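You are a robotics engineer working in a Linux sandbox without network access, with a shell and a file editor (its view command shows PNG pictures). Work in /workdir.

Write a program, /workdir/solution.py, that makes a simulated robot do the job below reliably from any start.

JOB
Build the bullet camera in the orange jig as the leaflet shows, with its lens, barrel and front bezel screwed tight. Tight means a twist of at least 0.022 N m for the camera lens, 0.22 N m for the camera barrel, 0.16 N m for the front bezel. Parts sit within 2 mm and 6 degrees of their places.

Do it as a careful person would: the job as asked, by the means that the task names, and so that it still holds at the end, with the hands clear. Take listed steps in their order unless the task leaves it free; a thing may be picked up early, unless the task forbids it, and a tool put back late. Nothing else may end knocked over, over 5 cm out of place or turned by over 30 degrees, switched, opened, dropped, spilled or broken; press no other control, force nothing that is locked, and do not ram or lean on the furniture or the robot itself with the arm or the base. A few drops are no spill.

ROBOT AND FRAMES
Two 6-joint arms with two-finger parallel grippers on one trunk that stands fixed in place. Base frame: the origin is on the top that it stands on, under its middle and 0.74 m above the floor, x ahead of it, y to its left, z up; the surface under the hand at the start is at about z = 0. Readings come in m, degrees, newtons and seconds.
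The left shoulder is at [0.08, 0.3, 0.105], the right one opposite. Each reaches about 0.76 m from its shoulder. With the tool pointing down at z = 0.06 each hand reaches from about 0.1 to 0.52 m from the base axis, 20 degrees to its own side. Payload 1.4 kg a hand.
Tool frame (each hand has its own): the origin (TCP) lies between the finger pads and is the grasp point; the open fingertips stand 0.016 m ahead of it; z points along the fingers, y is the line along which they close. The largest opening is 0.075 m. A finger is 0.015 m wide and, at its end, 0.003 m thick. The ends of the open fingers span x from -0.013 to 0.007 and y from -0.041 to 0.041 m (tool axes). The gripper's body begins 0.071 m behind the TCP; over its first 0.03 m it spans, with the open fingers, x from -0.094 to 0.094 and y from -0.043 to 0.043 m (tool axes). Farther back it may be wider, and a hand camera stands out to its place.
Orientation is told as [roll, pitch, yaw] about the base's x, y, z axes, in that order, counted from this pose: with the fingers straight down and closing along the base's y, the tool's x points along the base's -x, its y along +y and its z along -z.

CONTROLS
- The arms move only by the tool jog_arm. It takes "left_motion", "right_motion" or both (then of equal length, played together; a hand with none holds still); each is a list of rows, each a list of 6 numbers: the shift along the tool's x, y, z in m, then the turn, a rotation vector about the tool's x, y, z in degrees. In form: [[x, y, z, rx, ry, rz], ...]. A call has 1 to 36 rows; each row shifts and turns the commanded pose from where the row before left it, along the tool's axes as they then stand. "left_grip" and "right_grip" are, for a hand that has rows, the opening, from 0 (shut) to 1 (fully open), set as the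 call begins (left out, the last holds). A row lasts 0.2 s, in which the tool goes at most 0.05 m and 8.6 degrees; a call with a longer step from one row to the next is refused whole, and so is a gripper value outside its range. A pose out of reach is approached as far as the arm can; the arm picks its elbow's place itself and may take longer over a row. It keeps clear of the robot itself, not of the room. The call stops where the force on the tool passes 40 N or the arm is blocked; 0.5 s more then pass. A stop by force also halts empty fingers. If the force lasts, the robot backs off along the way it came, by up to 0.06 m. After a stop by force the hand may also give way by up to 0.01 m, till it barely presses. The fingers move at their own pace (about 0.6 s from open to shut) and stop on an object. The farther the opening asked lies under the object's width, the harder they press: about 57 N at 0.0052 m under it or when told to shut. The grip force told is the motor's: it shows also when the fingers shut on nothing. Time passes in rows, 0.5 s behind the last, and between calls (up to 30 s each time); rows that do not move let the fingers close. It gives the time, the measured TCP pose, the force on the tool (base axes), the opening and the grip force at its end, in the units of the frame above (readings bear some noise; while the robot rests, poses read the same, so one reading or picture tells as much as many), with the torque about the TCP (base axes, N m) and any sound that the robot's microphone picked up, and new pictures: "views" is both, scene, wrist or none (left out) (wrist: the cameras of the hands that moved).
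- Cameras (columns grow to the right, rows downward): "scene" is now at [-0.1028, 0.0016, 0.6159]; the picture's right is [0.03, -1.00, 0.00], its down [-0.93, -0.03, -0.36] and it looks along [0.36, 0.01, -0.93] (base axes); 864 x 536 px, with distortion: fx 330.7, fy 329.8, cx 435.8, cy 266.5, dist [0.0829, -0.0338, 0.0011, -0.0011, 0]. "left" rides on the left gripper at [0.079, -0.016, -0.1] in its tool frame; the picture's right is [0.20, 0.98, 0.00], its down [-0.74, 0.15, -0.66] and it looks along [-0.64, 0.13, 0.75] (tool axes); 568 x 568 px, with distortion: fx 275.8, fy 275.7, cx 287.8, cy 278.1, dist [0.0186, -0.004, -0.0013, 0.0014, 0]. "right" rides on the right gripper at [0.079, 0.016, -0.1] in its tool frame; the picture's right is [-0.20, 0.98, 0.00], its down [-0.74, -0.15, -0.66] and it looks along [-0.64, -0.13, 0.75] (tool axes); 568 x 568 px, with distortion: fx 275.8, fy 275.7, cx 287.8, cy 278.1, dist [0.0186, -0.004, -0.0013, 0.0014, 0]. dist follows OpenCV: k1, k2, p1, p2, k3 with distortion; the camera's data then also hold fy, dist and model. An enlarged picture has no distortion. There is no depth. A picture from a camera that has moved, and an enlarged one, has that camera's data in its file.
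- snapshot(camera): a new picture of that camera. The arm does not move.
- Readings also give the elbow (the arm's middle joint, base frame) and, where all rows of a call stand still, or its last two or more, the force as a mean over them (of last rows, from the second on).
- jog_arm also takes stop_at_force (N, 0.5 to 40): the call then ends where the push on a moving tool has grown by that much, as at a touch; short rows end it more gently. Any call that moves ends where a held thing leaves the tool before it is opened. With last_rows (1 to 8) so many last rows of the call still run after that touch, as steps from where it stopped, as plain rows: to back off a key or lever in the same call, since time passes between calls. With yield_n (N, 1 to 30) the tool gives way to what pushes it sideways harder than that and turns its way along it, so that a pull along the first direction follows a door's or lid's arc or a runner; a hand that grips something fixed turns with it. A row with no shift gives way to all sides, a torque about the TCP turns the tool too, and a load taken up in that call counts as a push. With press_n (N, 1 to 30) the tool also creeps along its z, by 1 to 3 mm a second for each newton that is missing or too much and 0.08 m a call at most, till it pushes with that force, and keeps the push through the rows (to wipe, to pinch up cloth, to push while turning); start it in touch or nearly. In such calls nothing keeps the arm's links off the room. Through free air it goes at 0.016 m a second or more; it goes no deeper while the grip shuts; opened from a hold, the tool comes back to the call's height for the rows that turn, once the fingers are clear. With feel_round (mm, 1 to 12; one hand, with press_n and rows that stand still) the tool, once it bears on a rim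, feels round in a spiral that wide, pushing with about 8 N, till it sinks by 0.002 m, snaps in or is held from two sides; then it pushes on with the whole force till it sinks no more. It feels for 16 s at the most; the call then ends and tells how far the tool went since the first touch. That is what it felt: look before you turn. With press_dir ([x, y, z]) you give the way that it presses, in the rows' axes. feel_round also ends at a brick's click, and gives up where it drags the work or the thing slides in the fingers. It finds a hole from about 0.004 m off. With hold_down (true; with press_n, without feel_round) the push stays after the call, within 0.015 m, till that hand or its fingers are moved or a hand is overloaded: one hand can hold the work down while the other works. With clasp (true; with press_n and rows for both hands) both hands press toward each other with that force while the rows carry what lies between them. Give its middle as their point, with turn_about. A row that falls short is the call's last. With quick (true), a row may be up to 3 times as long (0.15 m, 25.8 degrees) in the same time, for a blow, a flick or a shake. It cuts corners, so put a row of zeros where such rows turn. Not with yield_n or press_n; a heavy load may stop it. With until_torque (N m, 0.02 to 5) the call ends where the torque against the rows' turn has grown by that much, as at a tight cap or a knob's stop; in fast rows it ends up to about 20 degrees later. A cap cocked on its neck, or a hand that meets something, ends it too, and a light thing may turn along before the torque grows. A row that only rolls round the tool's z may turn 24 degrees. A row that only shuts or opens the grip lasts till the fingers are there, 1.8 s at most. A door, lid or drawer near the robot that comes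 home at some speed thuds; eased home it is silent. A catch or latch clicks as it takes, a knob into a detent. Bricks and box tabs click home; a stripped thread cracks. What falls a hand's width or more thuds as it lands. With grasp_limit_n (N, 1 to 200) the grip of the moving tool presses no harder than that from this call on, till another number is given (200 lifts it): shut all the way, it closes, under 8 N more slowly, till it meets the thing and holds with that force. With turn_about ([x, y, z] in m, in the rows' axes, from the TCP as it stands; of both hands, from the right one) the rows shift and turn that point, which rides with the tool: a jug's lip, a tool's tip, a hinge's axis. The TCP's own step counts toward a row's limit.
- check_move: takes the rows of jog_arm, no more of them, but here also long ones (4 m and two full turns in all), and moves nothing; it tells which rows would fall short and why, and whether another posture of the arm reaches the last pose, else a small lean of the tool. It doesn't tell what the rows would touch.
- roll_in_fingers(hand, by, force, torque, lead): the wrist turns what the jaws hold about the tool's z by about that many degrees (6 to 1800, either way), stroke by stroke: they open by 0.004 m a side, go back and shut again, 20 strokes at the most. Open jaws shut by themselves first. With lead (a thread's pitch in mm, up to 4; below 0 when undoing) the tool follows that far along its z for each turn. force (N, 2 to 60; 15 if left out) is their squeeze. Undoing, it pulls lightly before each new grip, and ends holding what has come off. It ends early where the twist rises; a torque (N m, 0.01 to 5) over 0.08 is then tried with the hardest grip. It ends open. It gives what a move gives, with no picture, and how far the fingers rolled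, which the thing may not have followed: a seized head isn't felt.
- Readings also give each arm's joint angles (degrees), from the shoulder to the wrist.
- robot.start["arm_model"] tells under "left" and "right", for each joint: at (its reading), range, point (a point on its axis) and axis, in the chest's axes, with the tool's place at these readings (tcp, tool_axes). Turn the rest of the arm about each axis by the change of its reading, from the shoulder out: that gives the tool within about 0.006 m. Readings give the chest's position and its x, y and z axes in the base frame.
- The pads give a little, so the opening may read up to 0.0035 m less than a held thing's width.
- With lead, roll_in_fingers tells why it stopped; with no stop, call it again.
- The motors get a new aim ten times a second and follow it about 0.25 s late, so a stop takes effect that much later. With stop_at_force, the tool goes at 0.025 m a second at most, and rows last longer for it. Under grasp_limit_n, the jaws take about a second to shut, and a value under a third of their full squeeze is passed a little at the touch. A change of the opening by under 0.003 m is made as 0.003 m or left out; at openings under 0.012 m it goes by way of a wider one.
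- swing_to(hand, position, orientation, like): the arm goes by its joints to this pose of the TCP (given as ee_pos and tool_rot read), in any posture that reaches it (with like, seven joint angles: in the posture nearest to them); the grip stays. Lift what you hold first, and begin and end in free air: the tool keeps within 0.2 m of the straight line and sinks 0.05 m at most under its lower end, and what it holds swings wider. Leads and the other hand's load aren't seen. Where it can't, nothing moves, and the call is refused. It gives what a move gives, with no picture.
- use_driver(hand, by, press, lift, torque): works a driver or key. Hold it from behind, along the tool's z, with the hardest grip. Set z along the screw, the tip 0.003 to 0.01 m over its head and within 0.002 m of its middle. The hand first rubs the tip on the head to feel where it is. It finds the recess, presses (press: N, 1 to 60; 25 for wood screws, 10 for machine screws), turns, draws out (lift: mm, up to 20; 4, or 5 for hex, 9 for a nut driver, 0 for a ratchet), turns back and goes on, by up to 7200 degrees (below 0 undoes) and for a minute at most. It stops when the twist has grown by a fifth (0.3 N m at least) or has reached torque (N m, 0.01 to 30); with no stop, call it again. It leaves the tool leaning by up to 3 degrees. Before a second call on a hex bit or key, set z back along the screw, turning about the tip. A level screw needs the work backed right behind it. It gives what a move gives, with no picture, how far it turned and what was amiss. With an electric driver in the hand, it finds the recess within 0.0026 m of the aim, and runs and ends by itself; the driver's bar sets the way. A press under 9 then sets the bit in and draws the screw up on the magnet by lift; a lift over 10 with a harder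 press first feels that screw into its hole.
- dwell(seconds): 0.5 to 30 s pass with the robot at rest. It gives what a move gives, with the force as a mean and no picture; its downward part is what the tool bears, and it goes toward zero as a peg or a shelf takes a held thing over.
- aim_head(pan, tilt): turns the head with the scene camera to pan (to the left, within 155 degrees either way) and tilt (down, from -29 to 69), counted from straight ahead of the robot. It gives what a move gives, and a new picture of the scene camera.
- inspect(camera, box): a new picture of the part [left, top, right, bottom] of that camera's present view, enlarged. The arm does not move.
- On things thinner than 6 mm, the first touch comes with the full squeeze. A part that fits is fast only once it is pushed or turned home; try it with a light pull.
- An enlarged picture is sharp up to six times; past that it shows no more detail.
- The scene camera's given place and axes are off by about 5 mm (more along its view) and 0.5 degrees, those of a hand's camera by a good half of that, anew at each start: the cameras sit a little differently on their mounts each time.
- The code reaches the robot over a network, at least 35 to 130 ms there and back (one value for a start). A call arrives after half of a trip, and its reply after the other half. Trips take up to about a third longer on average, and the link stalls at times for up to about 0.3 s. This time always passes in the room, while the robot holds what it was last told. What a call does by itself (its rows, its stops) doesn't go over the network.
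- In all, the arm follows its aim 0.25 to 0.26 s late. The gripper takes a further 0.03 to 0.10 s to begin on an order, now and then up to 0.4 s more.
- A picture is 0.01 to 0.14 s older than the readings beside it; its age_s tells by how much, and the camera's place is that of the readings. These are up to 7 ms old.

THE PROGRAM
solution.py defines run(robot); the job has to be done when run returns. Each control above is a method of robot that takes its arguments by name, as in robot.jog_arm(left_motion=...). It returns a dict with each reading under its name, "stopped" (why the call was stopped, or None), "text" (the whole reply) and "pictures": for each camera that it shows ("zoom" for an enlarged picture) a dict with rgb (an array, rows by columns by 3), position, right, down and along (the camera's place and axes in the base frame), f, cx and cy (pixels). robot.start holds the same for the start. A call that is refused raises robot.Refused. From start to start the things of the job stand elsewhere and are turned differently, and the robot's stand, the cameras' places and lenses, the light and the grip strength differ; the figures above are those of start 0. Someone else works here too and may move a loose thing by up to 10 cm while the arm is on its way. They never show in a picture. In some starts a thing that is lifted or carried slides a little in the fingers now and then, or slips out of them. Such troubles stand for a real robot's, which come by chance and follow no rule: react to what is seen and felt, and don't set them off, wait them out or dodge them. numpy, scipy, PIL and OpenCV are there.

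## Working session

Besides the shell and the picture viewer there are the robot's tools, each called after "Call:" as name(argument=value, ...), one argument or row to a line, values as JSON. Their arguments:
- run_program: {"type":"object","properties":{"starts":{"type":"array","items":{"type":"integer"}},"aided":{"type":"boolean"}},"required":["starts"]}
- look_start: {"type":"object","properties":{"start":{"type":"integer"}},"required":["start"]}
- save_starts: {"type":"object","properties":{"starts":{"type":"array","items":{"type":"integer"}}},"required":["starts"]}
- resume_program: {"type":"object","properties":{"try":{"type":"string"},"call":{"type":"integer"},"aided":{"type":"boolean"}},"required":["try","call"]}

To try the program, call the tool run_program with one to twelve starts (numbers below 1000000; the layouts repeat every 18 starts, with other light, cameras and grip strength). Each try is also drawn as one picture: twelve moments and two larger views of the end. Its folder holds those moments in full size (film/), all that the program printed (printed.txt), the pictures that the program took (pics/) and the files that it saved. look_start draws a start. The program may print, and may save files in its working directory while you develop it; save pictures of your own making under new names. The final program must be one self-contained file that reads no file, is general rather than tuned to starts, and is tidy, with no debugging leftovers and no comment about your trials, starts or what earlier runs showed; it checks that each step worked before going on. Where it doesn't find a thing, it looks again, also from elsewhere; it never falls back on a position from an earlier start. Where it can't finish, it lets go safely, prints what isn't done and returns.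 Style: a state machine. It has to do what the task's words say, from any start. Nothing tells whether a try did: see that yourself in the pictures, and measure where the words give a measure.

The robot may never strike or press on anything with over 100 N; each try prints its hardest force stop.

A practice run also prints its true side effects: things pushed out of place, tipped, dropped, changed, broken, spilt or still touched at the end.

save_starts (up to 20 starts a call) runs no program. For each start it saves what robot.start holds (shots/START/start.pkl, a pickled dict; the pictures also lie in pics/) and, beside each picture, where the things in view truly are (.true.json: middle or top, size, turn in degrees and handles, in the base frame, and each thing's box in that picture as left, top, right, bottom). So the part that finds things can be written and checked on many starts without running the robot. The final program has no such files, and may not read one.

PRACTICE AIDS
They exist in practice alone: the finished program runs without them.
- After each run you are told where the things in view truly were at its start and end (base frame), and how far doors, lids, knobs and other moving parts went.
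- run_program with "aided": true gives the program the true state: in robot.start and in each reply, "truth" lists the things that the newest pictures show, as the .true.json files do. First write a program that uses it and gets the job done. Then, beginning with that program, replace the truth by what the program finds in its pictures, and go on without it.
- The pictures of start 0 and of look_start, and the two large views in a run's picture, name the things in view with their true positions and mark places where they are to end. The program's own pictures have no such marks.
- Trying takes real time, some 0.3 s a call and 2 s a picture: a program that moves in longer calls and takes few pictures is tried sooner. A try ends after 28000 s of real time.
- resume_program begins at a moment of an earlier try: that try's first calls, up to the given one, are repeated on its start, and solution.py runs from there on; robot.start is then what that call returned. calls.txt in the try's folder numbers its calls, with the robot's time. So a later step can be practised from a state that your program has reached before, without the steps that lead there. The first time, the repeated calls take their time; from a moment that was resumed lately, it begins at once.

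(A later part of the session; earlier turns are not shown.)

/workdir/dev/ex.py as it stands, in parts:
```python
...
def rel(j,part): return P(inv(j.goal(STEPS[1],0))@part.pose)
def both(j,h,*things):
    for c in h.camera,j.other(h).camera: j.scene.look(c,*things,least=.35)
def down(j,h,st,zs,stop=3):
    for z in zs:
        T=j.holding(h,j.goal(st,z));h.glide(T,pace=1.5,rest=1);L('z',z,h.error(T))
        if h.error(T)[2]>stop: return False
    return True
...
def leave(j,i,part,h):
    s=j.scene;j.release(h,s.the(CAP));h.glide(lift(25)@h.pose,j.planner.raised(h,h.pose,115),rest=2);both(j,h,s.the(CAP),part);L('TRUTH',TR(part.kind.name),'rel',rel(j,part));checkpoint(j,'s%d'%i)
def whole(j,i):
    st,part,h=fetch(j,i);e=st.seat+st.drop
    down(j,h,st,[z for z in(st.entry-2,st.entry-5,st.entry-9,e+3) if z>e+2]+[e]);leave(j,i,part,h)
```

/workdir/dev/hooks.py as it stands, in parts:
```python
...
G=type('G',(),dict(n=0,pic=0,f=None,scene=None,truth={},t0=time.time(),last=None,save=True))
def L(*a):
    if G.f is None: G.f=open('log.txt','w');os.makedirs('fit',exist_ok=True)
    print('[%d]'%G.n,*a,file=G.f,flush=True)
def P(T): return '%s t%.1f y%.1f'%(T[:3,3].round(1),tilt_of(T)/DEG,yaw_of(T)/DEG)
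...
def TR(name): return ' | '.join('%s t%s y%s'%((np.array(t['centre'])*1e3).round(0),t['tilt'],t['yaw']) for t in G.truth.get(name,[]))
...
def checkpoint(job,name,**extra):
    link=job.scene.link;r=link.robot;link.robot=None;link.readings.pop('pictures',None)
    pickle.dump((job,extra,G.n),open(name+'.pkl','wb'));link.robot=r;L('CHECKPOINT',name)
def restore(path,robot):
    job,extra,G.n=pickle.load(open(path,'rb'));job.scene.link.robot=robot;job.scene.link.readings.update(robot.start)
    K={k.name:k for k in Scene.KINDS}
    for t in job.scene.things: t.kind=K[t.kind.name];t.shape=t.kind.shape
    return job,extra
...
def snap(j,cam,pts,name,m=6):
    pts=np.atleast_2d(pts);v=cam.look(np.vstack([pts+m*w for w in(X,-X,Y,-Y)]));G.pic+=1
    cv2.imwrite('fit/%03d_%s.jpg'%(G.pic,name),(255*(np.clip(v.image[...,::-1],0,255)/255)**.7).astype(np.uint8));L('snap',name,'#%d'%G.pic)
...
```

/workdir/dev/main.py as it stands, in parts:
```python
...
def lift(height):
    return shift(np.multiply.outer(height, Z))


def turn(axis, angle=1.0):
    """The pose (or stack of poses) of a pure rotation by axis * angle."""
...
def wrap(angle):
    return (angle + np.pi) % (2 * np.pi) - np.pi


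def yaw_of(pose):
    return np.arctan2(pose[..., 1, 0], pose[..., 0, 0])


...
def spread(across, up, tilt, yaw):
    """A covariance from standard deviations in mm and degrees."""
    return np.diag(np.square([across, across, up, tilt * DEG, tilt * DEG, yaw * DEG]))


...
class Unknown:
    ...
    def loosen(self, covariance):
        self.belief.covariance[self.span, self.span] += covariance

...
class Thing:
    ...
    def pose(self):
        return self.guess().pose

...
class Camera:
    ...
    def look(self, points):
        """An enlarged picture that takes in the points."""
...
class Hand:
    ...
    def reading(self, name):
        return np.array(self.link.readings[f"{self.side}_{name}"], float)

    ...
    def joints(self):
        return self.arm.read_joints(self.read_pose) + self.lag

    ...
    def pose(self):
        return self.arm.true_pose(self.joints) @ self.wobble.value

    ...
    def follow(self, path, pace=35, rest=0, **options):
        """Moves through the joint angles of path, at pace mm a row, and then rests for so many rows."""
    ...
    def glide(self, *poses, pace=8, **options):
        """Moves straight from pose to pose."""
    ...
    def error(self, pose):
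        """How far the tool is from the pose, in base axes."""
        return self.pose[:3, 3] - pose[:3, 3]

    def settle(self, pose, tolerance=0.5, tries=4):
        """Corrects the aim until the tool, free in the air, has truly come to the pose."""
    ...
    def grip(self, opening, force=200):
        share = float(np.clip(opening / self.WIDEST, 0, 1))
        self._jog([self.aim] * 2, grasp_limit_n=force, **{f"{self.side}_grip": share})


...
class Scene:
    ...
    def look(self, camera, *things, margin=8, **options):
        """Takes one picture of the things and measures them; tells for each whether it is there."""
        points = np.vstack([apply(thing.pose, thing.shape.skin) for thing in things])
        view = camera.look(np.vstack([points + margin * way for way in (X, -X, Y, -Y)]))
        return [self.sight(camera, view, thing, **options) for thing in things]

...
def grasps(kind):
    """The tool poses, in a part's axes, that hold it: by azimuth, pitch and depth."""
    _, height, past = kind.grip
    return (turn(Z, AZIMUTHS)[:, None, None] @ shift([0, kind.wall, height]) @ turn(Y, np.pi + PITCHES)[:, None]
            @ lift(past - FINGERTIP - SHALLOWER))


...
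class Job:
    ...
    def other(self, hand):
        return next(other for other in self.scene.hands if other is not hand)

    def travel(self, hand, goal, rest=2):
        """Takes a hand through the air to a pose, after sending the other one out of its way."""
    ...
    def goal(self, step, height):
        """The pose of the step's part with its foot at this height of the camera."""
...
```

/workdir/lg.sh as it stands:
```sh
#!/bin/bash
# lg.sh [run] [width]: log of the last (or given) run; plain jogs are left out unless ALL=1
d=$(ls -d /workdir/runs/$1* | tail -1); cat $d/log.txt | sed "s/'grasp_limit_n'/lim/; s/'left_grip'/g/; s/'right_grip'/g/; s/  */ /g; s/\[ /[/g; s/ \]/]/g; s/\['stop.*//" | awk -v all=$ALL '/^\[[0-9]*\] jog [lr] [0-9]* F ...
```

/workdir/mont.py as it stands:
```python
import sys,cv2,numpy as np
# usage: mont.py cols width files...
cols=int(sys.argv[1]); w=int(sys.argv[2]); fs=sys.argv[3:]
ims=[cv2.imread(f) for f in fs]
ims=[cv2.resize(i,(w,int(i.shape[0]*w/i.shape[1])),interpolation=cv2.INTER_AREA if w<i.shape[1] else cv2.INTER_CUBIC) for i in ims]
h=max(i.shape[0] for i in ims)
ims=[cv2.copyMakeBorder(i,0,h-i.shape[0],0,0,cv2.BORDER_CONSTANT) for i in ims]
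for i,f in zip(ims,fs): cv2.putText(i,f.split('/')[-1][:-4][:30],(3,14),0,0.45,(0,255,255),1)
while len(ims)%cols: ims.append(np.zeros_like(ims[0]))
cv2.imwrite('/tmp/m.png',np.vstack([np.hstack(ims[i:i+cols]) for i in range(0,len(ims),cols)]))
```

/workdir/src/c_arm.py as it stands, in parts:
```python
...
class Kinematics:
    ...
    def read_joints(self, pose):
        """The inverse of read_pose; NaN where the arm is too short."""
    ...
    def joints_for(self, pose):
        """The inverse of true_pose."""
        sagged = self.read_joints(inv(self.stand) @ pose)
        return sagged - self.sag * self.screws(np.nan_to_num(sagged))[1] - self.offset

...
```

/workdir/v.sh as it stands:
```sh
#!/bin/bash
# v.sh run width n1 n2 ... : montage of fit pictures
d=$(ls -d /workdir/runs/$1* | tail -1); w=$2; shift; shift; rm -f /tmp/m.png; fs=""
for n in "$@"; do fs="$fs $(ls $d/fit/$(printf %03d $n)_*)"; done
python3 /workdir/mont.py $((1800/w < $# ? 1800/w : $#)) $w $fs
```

View /tmp/m.png

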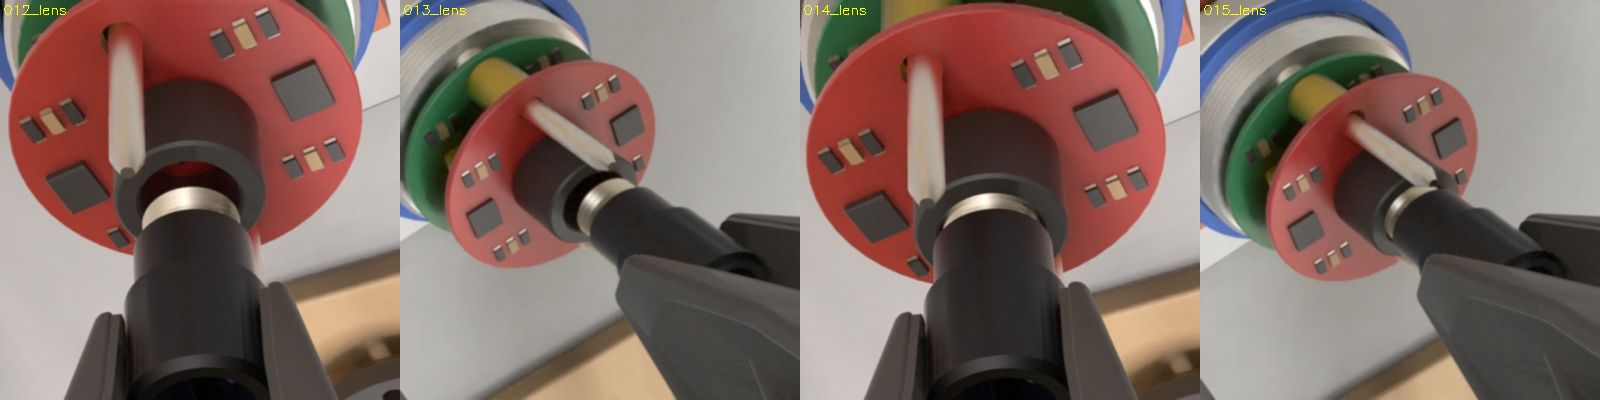

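```bash
cd /workdir && cat >> dev/ex.py <<'EOF'
def extra(r): return [l for l in r['text'].split('\n') if l and not l.startswith(('left_','right_','chest','head')) and 'allow' not in l]
def roll(j,h,**k):
    r=j.scene.link('roll_in_fingers',hand=h.side,**k);h.aim=h.read_pose;L('ROLL',k,extra(r),r['stopped'],P(h.pose),h.opening,(h.joints/DEG).round())
EOF
cat > solution.py <<'EOF'
import sys; sys.path.insert(0,'/workdir/dev')
from ex import *
@guarded
def run(robot):
    j,_=restore('/workdir/runs/027_start10/d6.pkl',robot);s=j.scene;cap=s.the(CAP)
    h=s.hands[1];part=h.load;st=STEPS[6]
    down(j,h,st,[62])
    for by in 360,720,1800,1800:
        roll(j,h,by=by,force=15,torque=0.03,lead=0.5);L('TRUTH',TR('camera lens'),TR('sensor board'))
        snap(j,j.other(h).camera,part.pose[:3,3],'lens',25)
EOF
```

```text
(no output)
```

Call:
resume_program(
  try="027_start10",
  call=294,
  aided=true,
)

```text
start 10: the program ran to its end; ended at 548 s after 9 calls; force stops 0; side effects: none; picture: runs/028_start10/film.png
truly, at the start (base frame, m): tail cap middle [0.389, -0.106, 0.039], turned -26.0 degrees; sealing ring middle [0.296, 0.307, 0.018], turned -96.0 degrees; power board middle [0.204, 0.228, 0.021], turned -96.0 degrees; sensor board middle [0.375, 0.039, 0.007], turned -68.0 degrees; diode ring middle [0.287, 0.219, 0.019], turned -96.0 degrees; lens hood middle [0.207, 0.08, 0.009], turned 81.0 degrees; brass spacer middle [0.111, -0.101, 0.006], turned 99.0 degrees; nylon spacer middle [0.214, 0.018, 0.007], turned -37.0 degrees; brass spacer middle [0.14, 0.084, 0.006], turned -100.0 degrees; nylon spacer middle [0.457, -0.108, 0.007], turned 22.0 degrees; camera lens middle [0.241, -0.179, 0.024], turned 87.0 degrees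; camera barrel middle [0.407, -0.207, 0.033], turned 78.0 degrees; front bezel middle [0.413, 0.163, 0.007], turned -17.0 degrees; ribbed parts board middle [0.25, 0.268, 0.008], turned -96.0 degrees; leaflet middle [0.581, 0.139, 0.133], turned -88.0 degrees; peg board middle [0.268, -0.13, 0.008], turned -93.0 degrees
truly, at the end (base frame, m): tail cap middle [0.278, 0.08, 0.049], turned 92.0 degrees; sealing ring middle [0.278, 0.08, 0.035], turned -138.0 degrees; power board middle [0.277, 0.08, 0.054], turned -88.0 degrees; sensor board middle [0.278, 0.081, 0.069], turned -87.0 degrees; diode ring middle [0.287, 0.219, 0.019], turned -96.0 degrees; lens hood middle [0.207, 0.08, 0.009], turned 81.0 degrees; nylon spacer middle [0.214, 0.018, 0.007], turned -37.0 degrees; brass spacer middle [0.278, 0.097, 0.057], turned -100.0 degrees; nylon spacer middle [0.457, -0.108, 0.007], turned 22.0 degrees; camera lens middle [0.278, 0.081, 0.088], turned 82.0 degrees; camera barrel middle [0.407, -0.207, 0.033], turned 78.0 degrees; front bezel middle [0.413, 0.163, 0.007], turned -17.0 degrees; ribbed parts board middle [0.25, 0.268, 0.008], turned -96.0 degrees; peg board middle [0.268, -0.13, 0.008], turned -93.0 degrees; leaflet middle [0.581, 0.139, 0.133], turned -88.0 degrees; fuse stand middle [0.278, 0.555, 0.008], turned -90.0 degrees
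```

```bash
cd /workdir && cat runs/028*/log.txt | cut -c1-600; ls runs/028*; cat runs/028*/printed.txt | tail
```

```text
[295]  jog r 4  F [-3.2, -4.0, 0.2] [0.01, -0.03, 0.01] w16.0 16.5 t 491.2  
[295] z 62 [-0.24  1.03  1.24]
[296] ROLL {'by': 360, 'force': 15, 'torque': 0.03, 'lead': 0.5} ['t: 502.7', 'fingers rolled: 16.0', 'strokes: 2', 'stopped: the twist at the wrist rose to the torque asked for'] the twist at the wrist rose to the torque asked for [280.5  76.1 108.1] t165.7 y-121.1 26.0 [61. 34. 63. 65. -1.  1.]
[296] TRUTH [278.  80.  88.] t0 y115.0 [278.  80.  69.] t0 y-89.0
[297] snap lens #1
[298] ROLL {'by': 720, 'force': 15, 'torque': 0.03, 'lead': 0.5} ['t: 515.5', 'fingers rolled: 16.0', 'strokes: 2', 'stopped: the twist at the wrist rose to the torque asked for'] the twist at the wrist rose to the torque asked for [281.7  74.9 109.9] t165.7 y-137.0 26.0 [60. 33. 64. 65. -1. 15.]
[298] TRUTH [278.  80.  88.] t0 y96.0 [278.  80.  69.] t0 y-90.0
[299] snap lens #2
[300] ROLL {'by': 1800, 'force': 15, 'torque': 0.03, 'lead': 0.5} ['t: 527.6', 'fingers rolled: 1.0', 'strokes: 2', 'stopped: the twist at the wrist rose to the torque asked for'] the twist at the wrist rose to the torque asked for [282.3  74.6 111.6] t165.8 y-163.0 26.700000000000003 [58. 31. 68. 64. -1. 39.]
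[300] TRUTH [278.  80.  88.] t0 y96.0 [278.  80.  69.] t0 y-87.0
[301] snap lens #3
[302] ROLL {'by': 1800, 'force': 15, 'torque': 0.03, 'lead': 0.5} ['t: 547.5', 'fingers rolled: 11.0', 'strokes: 2', 'stopped: the twist at the wrist rose to the torque asked for'] the twist at the wrist rose to the torque asked for [282.8  73.  113.1] t165.6 y161.0 47.0 [55. 25. 78. 59. -2. 73.]
[302] TRUTH [278.  81.  88.] t0 y82.0 [278.  81.  69.] t0 y-87.0
[303] snap lens #4
calls.txt
film
film.png
fit
log.txt
pics
printed.txt
solution.py
```

```bash
cd /workdir && cat >> dev/ex.py <<'EOF'
def screw_pose(j,h,part,st,z,q6):
    """vertical grasp with the last joint at about q6"""
    T=j.goal(st,z)@grasps(part.kind)[0,0,0]
    for _ in range(4):
        q=h.joints_for(T)[5]
        if not np.isfinite(q): T=T@turn(Z,.5);continue
        T=T@turn(Z,q6-q)
    return T
def spin(h,T,angle,dz=0,**k):
    n=int(abs(angle)/(10*DEG))+1;f=np.arange(1,n+1)/n
    return h.follow(np.vstack([h.arm.read_joints(h.aim),h.joints_for(lift(dz*f)@T@turn(Z,angle*f))]),pace=k.pop('pace',8),**k)
def stroke(j,h,part,st,z,force,sweep=200*DEG,dz=-.3,**k):
    T=screw_pose(j,h,part,st,z,-sweep/2)
    back=(h.joints_for(T)[5]-h.joints[5]);back=back+wrap(yaw_of(inv(h.pose)@T)-back)
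    spin(h,T@turn(Z,-back),back,rest=1);h.settle(T,.7,2);h.grip(0,force)
    r=spin(h,T,sweep,dz,rest=2,**k);E=lift(dz)@T@turn(Z,sweep)
    L('STROKE',force,r,'F',h.reading('ft_force'),'T',h.reading('wrist_torque'),'g',h.reading('grip_force'),'w%.1f'%h.opening,'err',h.error(E).round(1),'%.1f'%(yaw_of(inv(E)@h.pose)/DEG),TR(part.kind.name),'cap',TR('tail cap'))
    h.grip(2*(part.kind.grip[0]+PLAY));return r
EOF
cat > solution.py <<'EOF'
import sys; sys.path.insert(0,'/workdir/dev')
from ex import *
@guarded
def run(robot):
    j,_=restore('/workdir/runs/027_start10/d6.pkl',robot);s=j.scene;cap=s.the(CAP)
    h=s.hands[1];part=h.load;st=STEPS[6]
    down(j,h,st,[62]);leave(j,6,part,h);L(G.truth['camera lens'])
    h=s.hands[0];T=screw_pose(j,h,part,st,63,0);j.travel(h,lift(25)@T);h.grip(25);s.look(h.camera,s.the(SENSOR),part);T=screw_pose(j,h,part,st,63,0)
    h.glide(T,pace=4,rest=1);checkpoint(j,'r6')
    for k in range(8): stroke(j,h,part,st,63,5)
    checkpoint(j,'t6')
EOF
```

```text
(no output)
```

Call:
resume_program(
  try="027_start10",
  call=294,
  aided=true,
)

```text
start 10: the program ran to its end; ended at 648 s after 51 calls; force stops 0; side effects: none; picture: runs/029_start10/film.png
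truly, at the start (base frame, m): tail cap middle [0.389, -0.106, 0.039], turned -26.0 degrees; sealing ring middle [0.296, 0.307, 0.018], turned -96.0 degrees; power board middle [0.204, 0.228, 0.021], turned -96.0 degrees; sensor board middle [0.375, 0.039, 0.007], turned -68.0 degrees; diode ring middle [0.287, 0.219, 0.019], turned -96.0 degrees; lens hood middle [0.207, 0.08, 0.009], turned 81.0 degrees; brass spacer middle [0.111, -0.101, 0.006], turned 99.0 degrees; nylon spacer middle [0.214, 0.018, 0.007], turned -37.0 degrees; brass spacer middle [0.14, 0.084, 0.006], turned -100.0 degrees; nylon spacer middle [0.457, -0.108, 0.007], turned 22.0 degrees; camera lens middle [0.241, -0.179, 0.024], turned 87.0 degrees; camera barrel middle [0.407, -0.207, 0.033], turned 78.0 degrees; front bezel middle [0.413, 0.163, 0.007], turned -17.0 degrees; ribbed parts board middle [0.25, 0.268, 0.008], turned -96.0 degrees; leaflet middle [0.581, 0.139, 0.133], turned -88.0 degrees; peg board middle [0.268, -0.13, 0.008], turned -93.0 degrees
truly, at the end (base frame, m): tail cap middle [0.278, 0.08, 0.049], turned 88.0 degrees; sealing ring middle [0.278, 0.08, 0.035], turned -141.0 degrees; power board middle [0.278, 0.08, 0.054], turned -92.0 degrees; sensor board middle [0.278, 0.08, 0.069], turned -94.0 degrees; diode ring middle [0.287, 0.219, 0.019], turned -96.0 degrees; lens hood middle [0.207, 0.08, 0.009], turned 81.0 degrees; brass spacer middle [0.278, 0.063, 0.057], turned 99.0 degrees; nylon spacer middle [0.214, 0.018, 0.007], turned -37.0 degrees; brass spacer middle [0.279, 0.097, 0.057], turned -103.0 degrees; nylon spacer middle [0.457, -0.108, 0.007], turned 22.0 degrees; camera lens middle [0.278, 0.08, 0.085], turned 128.0 degrees; camera barrel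 middle [0.407, -0.207, 0.033], turned 78.0 degrees; front bezel middle [0.413, 0.163, 0.007], turned -17.0 degrees; ribbed parts board middle [0.25, 0.268, 0.008], turned -96.0 degrees; peg board middle [0.268, -0.13, 0.008], turned -93.0 degrees; leaflet middle [0.581, 0.139, 0.133], turned -88.0 degrees
```

```bash
cd /workdir && ./lg.sh 029 250 | grep -v "settled\|jog . 2 "; grep -i "sound\|click\|crack" runs/029*/log.txt | cut -c1-300
```

```text
[295] z 62 [-0.36 0.9 1.24] F [-2.9, -3.6, 0.4] [0.02, -0.01, -0.01] w16.0 16.3
[298] see r tail cap True s0.76 v0.50 m1.8 [1. 0.6 -0.8] [281.7 77.2 10.4] t0.1 y-89.5 #1
[298] see r camera lens True s0.76 v0.92 m0.7 [0. 1.2 -0.3] [281.5 77.5 74.3] t0.6 y45.6 #2
[299] see l tail cap True s0.80 v0.37 m1.6 [0.4 0.1 -0.5] [282. 77. 10.4] t0.1 y-89.8 #3
[299] see l camera lens True s0.71 v0.89 m1.1 [0.2 -0.5 0.4] [282.2 77.6 73.9] t0.3 y45.3 #4
[299] TRUTH [279. 80. 88.] t0 y132.0 rel [-0.5 0.2 63.5] t0.3 y135.1
[299] CHECKPOINT s6
[299] [{'name': 'camera lens', 'centre': [0.279, 0.08, 0.088], 'size': [0.017, 0.017, 0.03], 'yaw': 132.0, 'tilt': 0, 'foot_top_z': [0.073, 0.103]}]
[303] see l sensor board True s0.74 v0.72 m1.5 [-0.1 -1.1 -0.1] [282. 76.7 63.2] t0.1 y90.4 #5
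[303] see l camera lens True s0.79 v0.92 m3.2 [-0.8 0.2 -0.8] [281.9 77.4 73.9] t0.5 y45.2 #6
[304] CHECKPOINT r6
[309] STROKE 5 None F [1.5 -1.5 1.] T [-0.04 -0.03 -0.01] g 6.2 w16.3 err [-0.3 0.5 -0.6] -1.0 [278. 80. 88.] t1 y-68.0 cap [278. 80. 49.] t0 y89.0
[313] STROKE 5 None F [1.4 -1.4 0.8] T [0. 0.08 -0.02] g 7.1 w16.3 err [-0.3 1.1 -0.] -0.6 [278. 80. 87.] t0 y93.0 cap [278. 80. 49.] t0 y88.0
[319] STROKE 5 None F [0.1 -1.8 0.5] T [0.03 0.03 0.02] g 5.8 w16.3 err [-0.1 0.6 -0.4] -0.5 [278. 80. 87.] t0 y-106.0 cap [278. 80. 49.] t0 y88.0
[323] STROKE 5 None F [1.2 -2.3 0.5] T [0.01 0.02 0.] g 6.4 w16.5 err [0.1 0.7 -0.2] -0.5 [278. 80. 87.] t0 y56.0 cap [278. 80. 49.] t0 y88.0
[329] STROKE 5 None F [2.7 -1.4 -0.3] T [0. 0.05 -0.01] g 5.3 w16.5 err [-0.2 0.7 0.5] -0.5 [279. 81. 86.] t1 y-144.0 cap [278. 80. 49.] t1 y88.0
[333] STROKE 5 None F [1.8 -1.7 1.4] T [-0.04 0.01 0.06] g 5.4 w16.5 err [-0.6 0.7 0.4] -0.9 [278. 80. 85.] t1 y128.0 cap [278. 80. 49.] t0 y88.0
[338] STROKE 5 None F [1.4 -2.3 1.6] T [0.05 -0.01 0.12] g 6.3 w16.3 err [-0.2 0.3 -0.1] -1.1 [278. 80. 85.] t1 y127.0 cap [278. 80. 49.] t0 y88.0
[344] STROKE 5 None F [1.7 -2.3 2.] T [0.01 0.04 0.1] g 5.9 w16.5 err [0.1 1.2 0.2] -1.0 [278. 80. 85.] t0 y127.0 cap [278. 80. 49.] t0 y88.0
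[345] CHECKPOINT t6
```

```bash
cd /workdir && cat > solution.py <<'EOF'
import sys; sys.path.insert(0,'/workdir/dev')
from ex import *
@guarded
def run(robot):
    j,_=restore('/workdir/runs/029_start10/t6.pkl',robot);s=j.scene;cap=s.the(CAP)
    h=s.hands[0];part=s.the(LENS);st=STEPS[6]
    for f in 2,3,8,12,16,20,30,45: stroke(j,h,part,st,61,f,60*DEG,0)
EOF
```

```text
(no output)
```

Call:
resume_program(
  try="029_start10",
  call=345,
  aided=true,
)

```text
start 10: the program ran to its end; ended at 727 s after 42 calls; force stops 0; side effects: none; picture: runs/030_start10/film.png
truly, at the start (base frame, m): tail cap middle [0.389, -0.106, 0.039], turned -26.0 degrees; sealing ring middle [0.296, 0.307, 0.018], turned -96.0 degrees; power board middle [0.204, 0.228, 0.021], turned -96.0 degrees; sensor board middle [0.375, 0.039, 0.007], turned -68.0 degrees; diode ring middle [0.287, 0.219, 0.019], turned -96.0 degrees; lens hood middle [0.207, 0.08, 0.009], turned 81.0 degrees; brass spacer middle [0.111, -0.101, 0.006], turned 99.0 degrees; nylon spacer middle [0.214, 0.018, 0.007], turned -37.0 degrees; brass spacer middle [0.14, 0.084, 0.006], turned -100.0 degrees; nylon spacer middle [0.457, -0.108, 0.007], turned 22.0 degrees; camera lens middle [0.241, -0.179, 0.024], turned 87.0 degrees; camera barrel middle [0.407, -0.207, 0.033], turned 78.0 degrees; front bezel middle [0.413, 0.163, 0.007], turned -17.0 degrees; ribbed parts board middle [0.25, 0.268, 0.008], turned -96.0 degrees; leaflet middle [0.581, 0.139, 0.133], turned -88.0 degrees; peg board middle [0.268, -0.13, 0.008], turned -93.0 degrees
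truly, at the end (base frame, m): tail cap middle [0.278, 0.08, 0.049], turned 88.0 degrees; sealing ring middle [0.278, 0.08, 0.035], turned -141.0 degrees; power board middle [0.277, 0.08, 0.054], turned -92.0 degrees; sensor board middle [0.278, 0.08, 0.069], turned -94.0 degrees; diode ring middle [0.287, 0.219, 0.019], turned -96.0 degrees; lens hood middle [0.207, 0.08, 0.009], turned 81.0 degrees; nylon spacer middle [0.214, 0.018, 0.007], turned -37.0 degrees; brass spacer middle [0.279, 0.097, 0.057], turned -103.0 degrees; nylon spacer middle [0.457, -0.108, 0.007], turned 22.0 degrees; camera lens middle [0.278, 0.08, 0.085], turned 128.0 degrees; camera barrel middle [0.407, -0.207, 0.033], turned 78.0 degrees; front bezel middle [0.413, 0.163, 0.007], turned -17.0 degrees; ribbed parts board middle [0.25, 0.268, 0.008], turned -96.0 degrees; peg board middle [0.268, -0.13, 0.008], turned -93.0 degrees; leaflet middle [0.581, 0.139, 0.133], turned -88.0 degrees; orange fuse middle [0.246, 0.492, 0.017], turned -90.0 degrees
```

```bash
cd /workdir && ./lg.sh 030 250 | grep -v "settled\|jog . 2 "; grep  "\['" runs/030*/log.txt | cut -c1-300; cat > solution.py <<'EOF'
import sys; sys.path.insert(0,'/workdir/dev')
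from ex import *
@guarded
def run(robot):
    j,_=restore('/workdir/runs/029_start10/t6.pkl',robot);s=j.scene;cap=s.the(CAP)
    h=s.hands[0];part=s.the(LENS);st=STEPS[6];part.unknown.value[:]=part.unknown.value@lift(-3);part.unknown.loosen(spread(.5,1,1,0));cap.unknown.loosen(spread(1,0,0,2))
    h.glide(lift(25)@h.pose,rest=2);both(j,h,cap,part);L(rel(j,part))
    for i in 7,8,9,10: whole(j,i)
EOF
```

```text
[350] STROKE 2 None F [1.5 -2.1 1.4] T [-0.01 0.07 0.06] g 3.8 w16.5 err [0. -0.2 0.6] -0.7 [278. 81. 86.] t1 y128.0 cap [278. 80. 49.] t0 y88.0
[355] STROKE 3 None F [-1.5 1.8 -0.3] T [-0.02 -0.01 0.03] g 4.9 w16.3 err [0.1 0.4 0.1] -0.7 [278. 81. 85.] t0 y128.0 cap [278. 80. 49.] t0 y88.0
[360] STROKE 8 None F [3.6 -2. 1.9] T [0.02 -0.02 0.07] g 6.7 w16.3 err [-0.3 0.8 -0.5] -0.9 [278. 81. 85.] t0 y127.0 cap [278. 80. 49.] t0 y88.0
[364] STROKE 12 None F [2. -2.2 1.3] T [0.02 0.03 0.09] g 13.0 w16.0 err [-0.1 -0.4 -0.1] -1.0 [278. 80. 85.] t1 y127.0 cap [278. 80. 49.] t0 y88.0
[370] STROKE 16 None F [2.5 -1.8 -0.6] T [-0.05 -0.04 0.1] g 13.9 w16.0 err [-0.2 -1. -0.1] -0.8 [278. 80. 86.] t0 y127.0 cap [278. 80. 49.] t0 y88.0
[376] STROKE 20 None F [3.4 -2.9 0.1] T [0.02 0.03 0.13] g 17.1 w16.0 err [0. 0.4 0.2] -1.4 [278. 81. 86.] t0 y127.0 cap [278. 80. 49.] t0 y88.0
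[382] STROKE 30 None F [1.7 -2.2 0.8] T [-0.02 0.01 0.23] g 25.9 w15.8 err [-0.5 0.4 0.6] -1.7 [278. 80. 86.] t1 y127.0 cap [278. 80. 49.] t0 y88.0
[386] STROKE 45 None F [-0.2 1.8 0.2] T [-0.02 0.02 0.42] g 45.3 w15.5 err [-1.2 0.3 0.5] -2.9 [278. 80. 85.] t0 y126.0 cap [278. 80. 49.] t0 y88.0
```

Call:
resume_program(
  try="029_start10",
  call=345,
  aided=true,
)

```text
start 10: the program ran to its end; ended at 870 s after 137 calls; force stops 0; side effects: none; picture: runs/031_start10/film.png
truly, at the start (base frame, m): tail cap middle [0.389, -0.106, 0.039], turned -26.0 degrees; sealing ring middle [0.296, 0.307, 0.018], turned -96.0 degrees; power board middle [0.204, 0.228, 0.021], turned -96.0 degrees; sensor board middle [0.375, 0.039, 0.007], turned -68.0 degrees; diode ring middle [0.287, 0.219, 0.019], turned -96.0 degrees; lens hood middle [0.207, 0.08, 0.009], turned 81.0 degrees; brass spacer middle [0.111, -0.101, 0.006], turned 99.0 degrees; nylon spacer middle [0.214, 0.018, 0.007], turned -37.0 degrees; brass spacer middle [0.14, 0.084, 0.006], turned -100.0 degrees; nylon spacer middle [0.457, -0.108, 0.007], turned 22.0 degrees; camera lens middle [0.241, -0.179, 0.024], turned 87.0 degrees; camera barrel middle [0.407, -0.207, 0.033], turned 78.0 degrees; front bezel middle [0.413, 0.163, 0.007], turned -17.0 degrees; ribbed parts board middle [0.25, 0.268, 0.008], turned -96.0 degrees; leaflet middle [0.581, 0.139, 0.133], turned -88.0 degrees; peg board middle [0.268, -0.13, 0.008], turned -93.0 degrees
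truly, at the end (base frame, m): tail cap middle [0.278, 0.08, 0.049], turned 88.0 degrees; sealing ring middle [0.278, 0.08, 0.035], turned -141.0 degrees; power board middle [0.278, 0.08, 0.054], turned -92.0 degrees; sensor board middle [0.278, 0.08, 0.069], turned -93.0 degrees; diode ring middle [0.278, 0.08, 0.081], turned -92.0 degrees; lens hood middle [0.278, 0.079, 0.092], turned 103.0 degrees; brass spacer middle [0.278, 0.063, 0.057], turned 100.0 degrees; nylon spacer middle [0.279, 0.096, 0.071], turned 170.0 degrees; brass spacer middle [0.279, 0.097, 0.057], turned -103.0 degrees; nylon spacer middle [0.277, 0.063, 0.071], turned 170.0 degrees; camera lens middle [0.278, 0.08, 0.085], turned 129.0 degrees; camera barrel middle [0.407, -0.207, 0.033], turned 78.0 degrees; front bezel middle [0.413, 0.163, 0.007], turned -17.0 degrees; peg board middle [0.268, -0.13, 0.008], turned -93.0 degrees; ribbed parts board middle [0.25, 0.268, 0.008], turned -96.0 degrees; leaflet middle [0.581, 0.139, 0.133], turned -88.0 degrees
```

```bash
cd /workdir && ./lg.sh 031 130 | grep -v "settled"
```

```text
[347] see l tail cap True s0.70 v0.37 m1.1 [-0.7 -0. -0.] [281.6 77.4 10.4] t0.1 y-91.7 #1
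[347] see l camera lens True s0.72 v0.92 m1.7 [-0.1 -0.3 -0.8] [281.8 78. 70.3] t1.1 y43.3 #2
[348] [-0.6 0.2 59.9] t1.1 y135.0
[348] plan nylon spacer 14.3 4.2s ('left', 'lean 22', '[-76. 34. 90. 70. -14. 42.]', '[-23. -8. 128. 50. 22. -114.]')
[350] see l nylon spacer True s0.67 v1.00 m1.2 [1.3 -0.4 -1.3] [218.6 15.6 -1.2] t1.0 y-0.0 #3
[351] jog l 2 {lim: 200, g: 0.24} F [-0.7, -0.1, 0.4] [0.03, 0.01, 0.0] w18.5 0.1 t 658.5 
[354] see l nylon spacer True s0.79 v1.00 m2.5 [-0.9 0.9 -1.] [218.1 15.4 -0.4] t0.0 y0.0 #4
[358] jog l 2 {lim: 20, g: 0.0} F [0.3, 1.2, 0.4] [-0.05, 0.03, 0.02] w8.8 31.9 t 666.4 
[360] see l nylon spacer True s0.76 v0.69 m1.0 [0.2 0.6 -0.9] [218.7 14.3 18.7] t0.1 y-0.1 #5
[360] TRUTH [216. 17. 25.] t0 y-37.0 | [457. -108. 7.] t0 y22.0
[362] see l tail cap True s0.59 v0.35 m4.3 [0.6 -0.7 -1.6] [281.3 76.8 10.4] t0.1 y-91.7 #6
[362] see l nylon spacer True s0.80 v0.69 m0.2 [-0. -0. 0.6] [280.8 93.7 97.2] t0.3 y-152.2 #7
[365] see l tail cap True s0.57 v0.24 m3.8 [-0. 0.1 -0.5] [281.3 76.8 10.4] t0.3 y-91.6 #8
[365] see l nylon spacer True s0.81 v0.70 m0.1 [-0. -0. 0.4] [281.3 93.3 92.] t0.0 y-152.2 #9
[366] see r tail cap True s0.63 v0.58 m2.3 [-1.3 -0.4 -0.6] [281.6 76.6 10.4] t0.3 y-91.8 #10
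[366] see r nylon spacer True s0.63 v0.43 m4.2 [-1. -1.1 -1.1] [281.9 92.9 91.7] t0.1 y-152.3 #11
[366] TRUTH [279. 96. 98.] t1 y171.0 | [457. -108. 7.] t0 y22.0 [278. 80. 49.] t0 y88.0
[371] see l tail cap True s0.60 v0.29 m3.3 [-0.9 0.5 -0.8] [281.7 76.9 10.5] t0.3 y-91.7 #12
[371] see l nylon spacer True s0.80 v0.70 m0.5 [-0. -0. 1.] [282.4 93.5 88.3] t0.2 y-152.4 #13
[371] CHECKPOINT h7
[372] z 75 [-0.51 0. -0.39] F [-0.3, 1.0, 1.3] [0.03, 0.09, -0.01] w9.0 18.5
[373] z 72 [-0.57 0.04 0.25] F [0.5, 0.5, 1.4] [-0.02, 0.04, -0.03] w9.0 18.4
[374] z 68 [-0.66 0.27 -0.73] F [-0.5, 0.1, 1.8] [-0.01, 0.03, 0.03] w9.0 18.9
[375] z 57.6 [-0.57 0.14 -1.26] F [-0.4, 0.8, 1.1] [0.01, 0.05, -0.05] w9.0 18.0
[376] z 54.6 [-0.44 0.08 -0.16] F [0.5, 1.0, 4.1] [0.11, -0.04, 0.02] w9.0 18.2
[377] jog l 2 {lim: 200, g: 0.24} F [-0.1, 1.4, 0.9] [0.01, 0.02, 0.01] w18.0 0.1 t 701.6 
[379] see l tail cap True s0.60 v0.33 m5.0 [0.6 1.6 -3.4] [281.2 77.2 10.5] t0.1 y-94.1 #14
[379] see l nylon spacer True s0.66 v0.59 m1.1 [0.2 -1. 0.4] [281.8 93.2 63.7] t0.0 y-154.9 #15
[380] see r tail cap True s0.60 v0.55 m5.5 [-0.2 0.3 -1.] [281.8 76.8 10.6] t0.1 y-92.7 #16
[380] see r nylon spacer True s0.80 v0.39 m1.5 [0.2 1.2 -0.5] [282.2 92.8 64.7] t0.3 y-153.2 #17
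[380] TRUTH [279. 96. 71.] t0 y170.0 | [457. -108. 7.] t0 y22.0 rel [-16. -0.5 54.1] t0.3 y-60.5
[380] CHECKPOINT s7
[380] plan nylon spacer 16.4 3.1s ('right', 'lean 40', '[37. 37. 80. 61. 38. 97.]', '[56. 9. 109. 22. -18. -26.]')
[383] see r nylon spacer True s0.92 v1.00 m2.6 [-1. 0.8 2.] [459. -110.2 1.2] t2.1 y-0.0 #18
[384] jog r 2 {lim: 200, g: 0.24} F [0.5, 0.2, 0.1] [0.02, 0.04, -0.01] w18.0 0.1 t 718.9 
[389] see r nylon spacer True s0.91 v1.00 m1.3 [-0.7 -0.5 0.9] [459. -110.8 0.8] t0.1 y-0.0 #19
[391] jog r 2 {lim: 20, g: 0.0} F [0.2, 0.6, 1.0] [0.0, 0.0, 0.01] w8.8 34.2 t 726.8 
[393] see r nylon spacer True s0.87 v0.59 m1.1 [-0.1 -0.6 -0.3] [459. -110.5 21.1] t0.2 y-0.1 #20
[393] TRUTH [279. 96. 71.] t0 y170.0 | [457. -108. 28.] t0 y22.0
[395] see r tail cap True s0.82 v0.56 m3.2 [1. 0.1 -0.5] [281.5 77. 10.6] t0.1 y-92.3 #21
[395] see r nylon spacer True s0.60 v0.59 m0.6 [-0. -0. -0.6] [283.7 58.6 96.3] t0.4 y146.8 #22
[398] see r tail cap True s0.81 v0.58 m3.1 [-0. -0.5 -0.5] [281.4 77. 10.6] t0.1 y-92.1 #23
[398] see r nylon spacer True s0.60 v0.59 m0.6 [0. 0. -0.6] [282.4 59.6 91.3] t0.3 y146.9 #24
[399] see l tail cap True s0.66 v0.41 m2.8 [-1.2 1.7 -0.8] [281.6 77.2 10.5] t0.0 y-92.1 #25
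[399] see l nylon spacer True s0.73 v0.61 m0.8 [-0.4 0.3 -0.2] [282.6 60.1 91.2] t0.3 y146.9 #26
[399] TRUTH [279. 96. 71.] t0 y170.0 | [279. 63. 98.] t0 y168.0 [278. 80. 49.] t0 y88.0
[401] see r tail cap True s0.83 v0.56 m1.8 [0.2 -0.1 -0.3] [281.6 77.2 10.5] t0.0 y-92.0 #27
[401] see r nylon spacer True s0.71 v0.59 m0.6 [0. 0.1 -0.9] [281.5 60.6 89.6] t0.3 y147.0 #28
[402] CHECKPOINT h8
[403] z 75 [-0.23 0.78 0.88] F [-1.6, -2.5, -1.6] [0.01, -0.02, -0.01] w8.8 34.2
[404] z 72 [-0.42 0.18 0.87] F [0.2, -0.4, 1.0] [-0.06, 0.01, -0.01] w8.8 34.0
[405] z 68 [-0.96 -0.42 0.62] F [0.9, 1.5, 1.4] [-0.06, 0.01, -0.01] w8.8 34.5
[406] z 57.6 [-1.08 -0.23 0.85] F [1.5, 1.0, 1.5] [0.0, 0.02, -0.01] w8.8 34.1
[407] z 54.6 [-1.03 -0.3 0.88] F [-0.6, -0.2, 1.1] [-0.03, 0.0, -0.03] w8.8 33.9
[408] jog r 2 {lim: 200, g: 0.24} F [-0.5, 0.7, 2.0] [-0.04, 0.03, -0.01] w17.7 0.0 t 752.7 
[410] see r tail cap True s0.86 v0.48 m4.6 [1. 0.3 -0.5] [281.1 77.5 10.5] t0.0 y-88.2 #29
[410] see r nylon spacer True s0.91 v0.85 m0.7 [0.5 -0.2 -1.] [280.2 59.9 65.] t0.1 y150.8 #30
[411] see l tail cap True s0.81 v0.32 m5.1 [-0.3 -0.1 -1.1] [281.6 77.4 10.5] t0.0 y-90.8 #31
[411] TRUTH [279. 96. 71.] t0 y170.0 | [277. 62. 71.] t0 y170.0 rel [17.7 -0.8 54.5] t0.1 y-120.9
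[411] CHECKPOINT s8
[411] plan diode ring 1.4 1.1s ('left', 'lean 0', '[-28. 2. 125. 52. 1. 52.]', '[-49. 16. 93. 69. 2. 26.]')
[414] see l diode ring True s0.87 v0.89 m0.3 [0.5 0. -0.7] [290.3 218.3 16.3] t0.3 y84.4 #32
[415] jog l 2 {lim: 200, g: 0.72} F [-0.2, 0.5, 0.5] [0.0, -0.02, 0.0] w54.0 0.0 t 771.8 
[417] see l diode ring True s0.85 v1.00 m2.3 [-0.6 0.6 -0.] [290.1 218. 16.6] t0.0 y84.3 #33
[420] jog l 2 {lim: 20, g: 0.0} F [0.2, -0.9, 0.7] [0.0, -0.05, -0.03] w44.7 15.9 t 778.0 
[422] see l diode ring True s0.83 v0.95 m0.9 [0.2 0. -0.6] [291.5 217.2 37.5] t0.4 y84.7 #34
[422] TRUTH [289. 218. 40.] t0 y-96.0
[424] see l tail cap True s0.67 v0.36 m2.2 [1.3 -0.3 -1.] [281.8 77.7 10.5] t0.1 y-90.8 #35
[424] see l diode ring True s0.80 v0.95 m0.3 [0. 0. -0.1] [281.8 76.2 107.7] t0.1 y89.2 #36
[427] see l tail cap True s0.78 v0.31 m1.1 [-0. -0.3 0.3] [281.8 77.7 10.5] t0.1 y-90.9 #37
[427] see l diode ring True s0.80 v0.95 m0.2 [0. 0. -0.1] [281.6 76.8 102.8] t0.2 y89.2 #38
[428] see r tail cap True s0.65 v0.43 m3.3 [0.3 0.2 1.2] [281.6 77.7 10.5] t0.0 y-91.2 #39
[428] see r diode ring True s0.69 v0.74 m1.1 [0.7 0.3 -0.6] [281.3 77.1 103.2] t0.2 y89.2 #40
[428] TRUTH [278. 79. 106.] t0 y-91.0 [278. 80. 49.] t0 y88.0
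[432] see l tail cap True s0.77 v0.34 m2.3 [-0.5 0.4 -0.2] [281.7 77.6 10.5] t0.1 y-91.3 #41
[432] see l diode ring True s0.81 v0.95 m0.3 [0. -0. 0.3] [282.3 78.1 101.4] t0.4 y89.0 #42
[435] CHECKPOINT h9
[436] z 88 [0.36 0.7 1.6] F [1.7, -1.7, 0.9] [0.03, 0.05, 0.01] w44.7 16.7
[437] z 85 [0.22 0.91 1.01] F [2.7, -3.6, 1.3] [0.0, 0.04, -0.01] w44.7 15.8
[438] z 81 [0.85 0.01 1.49] F [0.5, 0.4, 0.2] [-0.03, 0.02, 0.04] w44.7 16.0
[439] z 71.6 [0.71 0.58 1.91] F [-0.6, 0.1, 0.4] [0.02, 0.02, -0.04] w44.7 16.0
[440] z 68.6 [0.14 0.51 1.52] F [-1.1, 1.5, 0.4] [-0.02, 0.02, -0.03] w44.7 16.0
[441] jog l 2 {lim: 200, g: 0.72} F [-1.5, 1.1, -1.0] [0.0, 0.02, 0.02] w53.7 0.1 t 810.9 
[443] see l tail cap True s0.75 v0.37 m0.7 [-0.6 -0.1 -0.] [281.3 77.5 10.5] t0.1 y-91.5 #43
[443] see l diode ring True s0.85 v0.85 m0.8 [0. -1.5 1.7] [281.7 78.2 78.7] t0.5 y88.6 #44
[444] see r tail cap True s0.66 v0.42 m2.1 [-0.7 -0. 1.] [281.7 77.7 10.5] t0.1 y-91.5 #45
[444] see r diode ring True s0.69 v0.76 m1.2 [-0.1 -0.3 0.5] [282. 78.2 78.4] t0.2 y88.7 #46
[444] TRUTH [279. 80. 81.] t0 y-91.0 rel [-0.6 0.4 67.9] t0.1 y-179.8
[444] CHECKPOINT s9
[444] plan lens hood 1.7 0.4s ('left', 'lean 0', '[-60. 11. 116. 51. 1. 14.]', '[-47. 17. 89. 73. 1. 13.]')
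[444] route right 1.7s 30.0 19.0 30.0
[447] see l lens hood True s0.85 v1.00 m1.0 [1.4 0.3 1.4] [211.2 78.1 -0.6] t0.4 y-0.0 #47
[448] jog l 2 {lim: 200, g: 0.44} F [0.0, -1.9, 0.3] [-0.01, 0.05, -0.02] w32.8 0.1 t 826.7 
[453] see l lens hood True s0.83 v1.00 m3.0 [-1.5 0.4 0.9] [210.6 77.9 -0.] t0.0 y-0.0 #48
[457] jog l 2 {lim: 5, g: 0.0} F [-0.5, 1.2, -0.5] [0.03, -0.01, 0.0] w21.0 9.6 t 836.7 
[459] see l lens hood True s0.53 v0.76 m3.8 [0.4 0.2 2.1] [209.7 78.1 23.4] t1.4 y-0.0 #49
[459] TRUTH [207. 80. 30.] t1 y89.0
[461] see l camera lens True s0.71 v0.24 m1.9 [-1.4 0.5 -0.7] [281.4 77.7 70.1] t1.2 y43.6 #50
[461] see l lens hood True s0.52 v0.78 m2.3 [-0.3 -0.5 4.1] [280.6 77.8 109.3] t0.6 y13.0 #51
[464] see l camera lens True s0.84 v0.22 m5.0 [1.5 -1. 2.2] [281.5 78. 70.3] t1.1 y43.6 #52
[464] see l lens hood True s0.53 v0.79 m1.6 [-0. -0.4 2.7] [280.8 77.6 103.4] t0.3 y13.3 #53
[465] see r camera lens True s0.62 v0.59 m1.1 [-1.3 0.7 2.1] [281.6 78. 70.5] t0.9 y43.6 #54
[465] see r lens hood True s0.62 v0.53 m4.4 [1.7 -0.7 -1.4] [280.6 77.7 103.3] t0.5 y13.3 #55
[465] TRUTH [277. 79. 112.] t1 y102.0 [278. 80. 49.] t0 y88.0
[470] see l camera lens True s0.85 v0.25 m1.4 [-0.4 -0.2 1.2] [281.5 78. 70.4] t0.8 y43.6 #56
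[470] see l lens hood True s0.50 v0.79 m1.0 [-0. -0.2 2.3] [282.1 78.1 101.8] t0.2 y13.2 #57
[473] CHECKPOINT h10
[474] z 88 [-0.34 0.13 0.56] F [-1.3, 1.4, -0.6] [0.01, 0.0, 0.02] w21.3 8.4
[475] z 85 [-0.33 0.13 1.97] F [2.4, -2.9, 7.5] [-0.03, 0.01, 0.0] w21.3 8.2
[476] z 81 [-1.4 1.24 2.99] F [2.3, -1.9, 8.4] [0.06, 0.09, -0.01] w21.0 7.5
[477] z 77.6 [-0.54 -0.04 -0.16] F [3.9, -4.2, 1.2] [0.08, -0.03, 0.02] w23.5 7.7
[478] z 74.6 [-0.24 0.24 -0.03] F [-2.0, 1.6, -1.4] [-0.05, -0.01, -0.01] w23.8 8.9
[479] jog l 2 {lim: 200, g: 0.44} F [-2.4, 1.9, -1.5] [0.03, -0.01, 0.01] w32.8 0.1 t 867.5 
[481] see l tail cap True s0.79 v0.31 m1.1 [0.3 -0.1 -0.1] [281.6 77.7 10.5] t0.1 y-91.9 #58
[481] see l lens hood True s0.71 v0.76 m0.7 [-0.5 -0.8 2.1] [281.7 76.9 84.] t0.2 y13.0 #59
[482] see r tail cap True s0.59 v0.47 m1.9 [-0.9 -0.3 1.1] [281.8 77.6 10.5] t0.1 y-91.9 #60
[482] see r lens hood True s0.70 v0.69 m0.5 [-0.5 0.1 1.5] [282. 76.8 83.9] t0.1 y13.0 #61
[482] TRUTH [278. 79. 92.] t0 y103.0 rel [0.7 0.3 73.5] t0.0 y104.9
[482] CHECKPOINT s10
```

```bash
cd /workdir && ./v.sh 031 450 8 10 14 29 49 53 55 58
```

```text
(no output)
```

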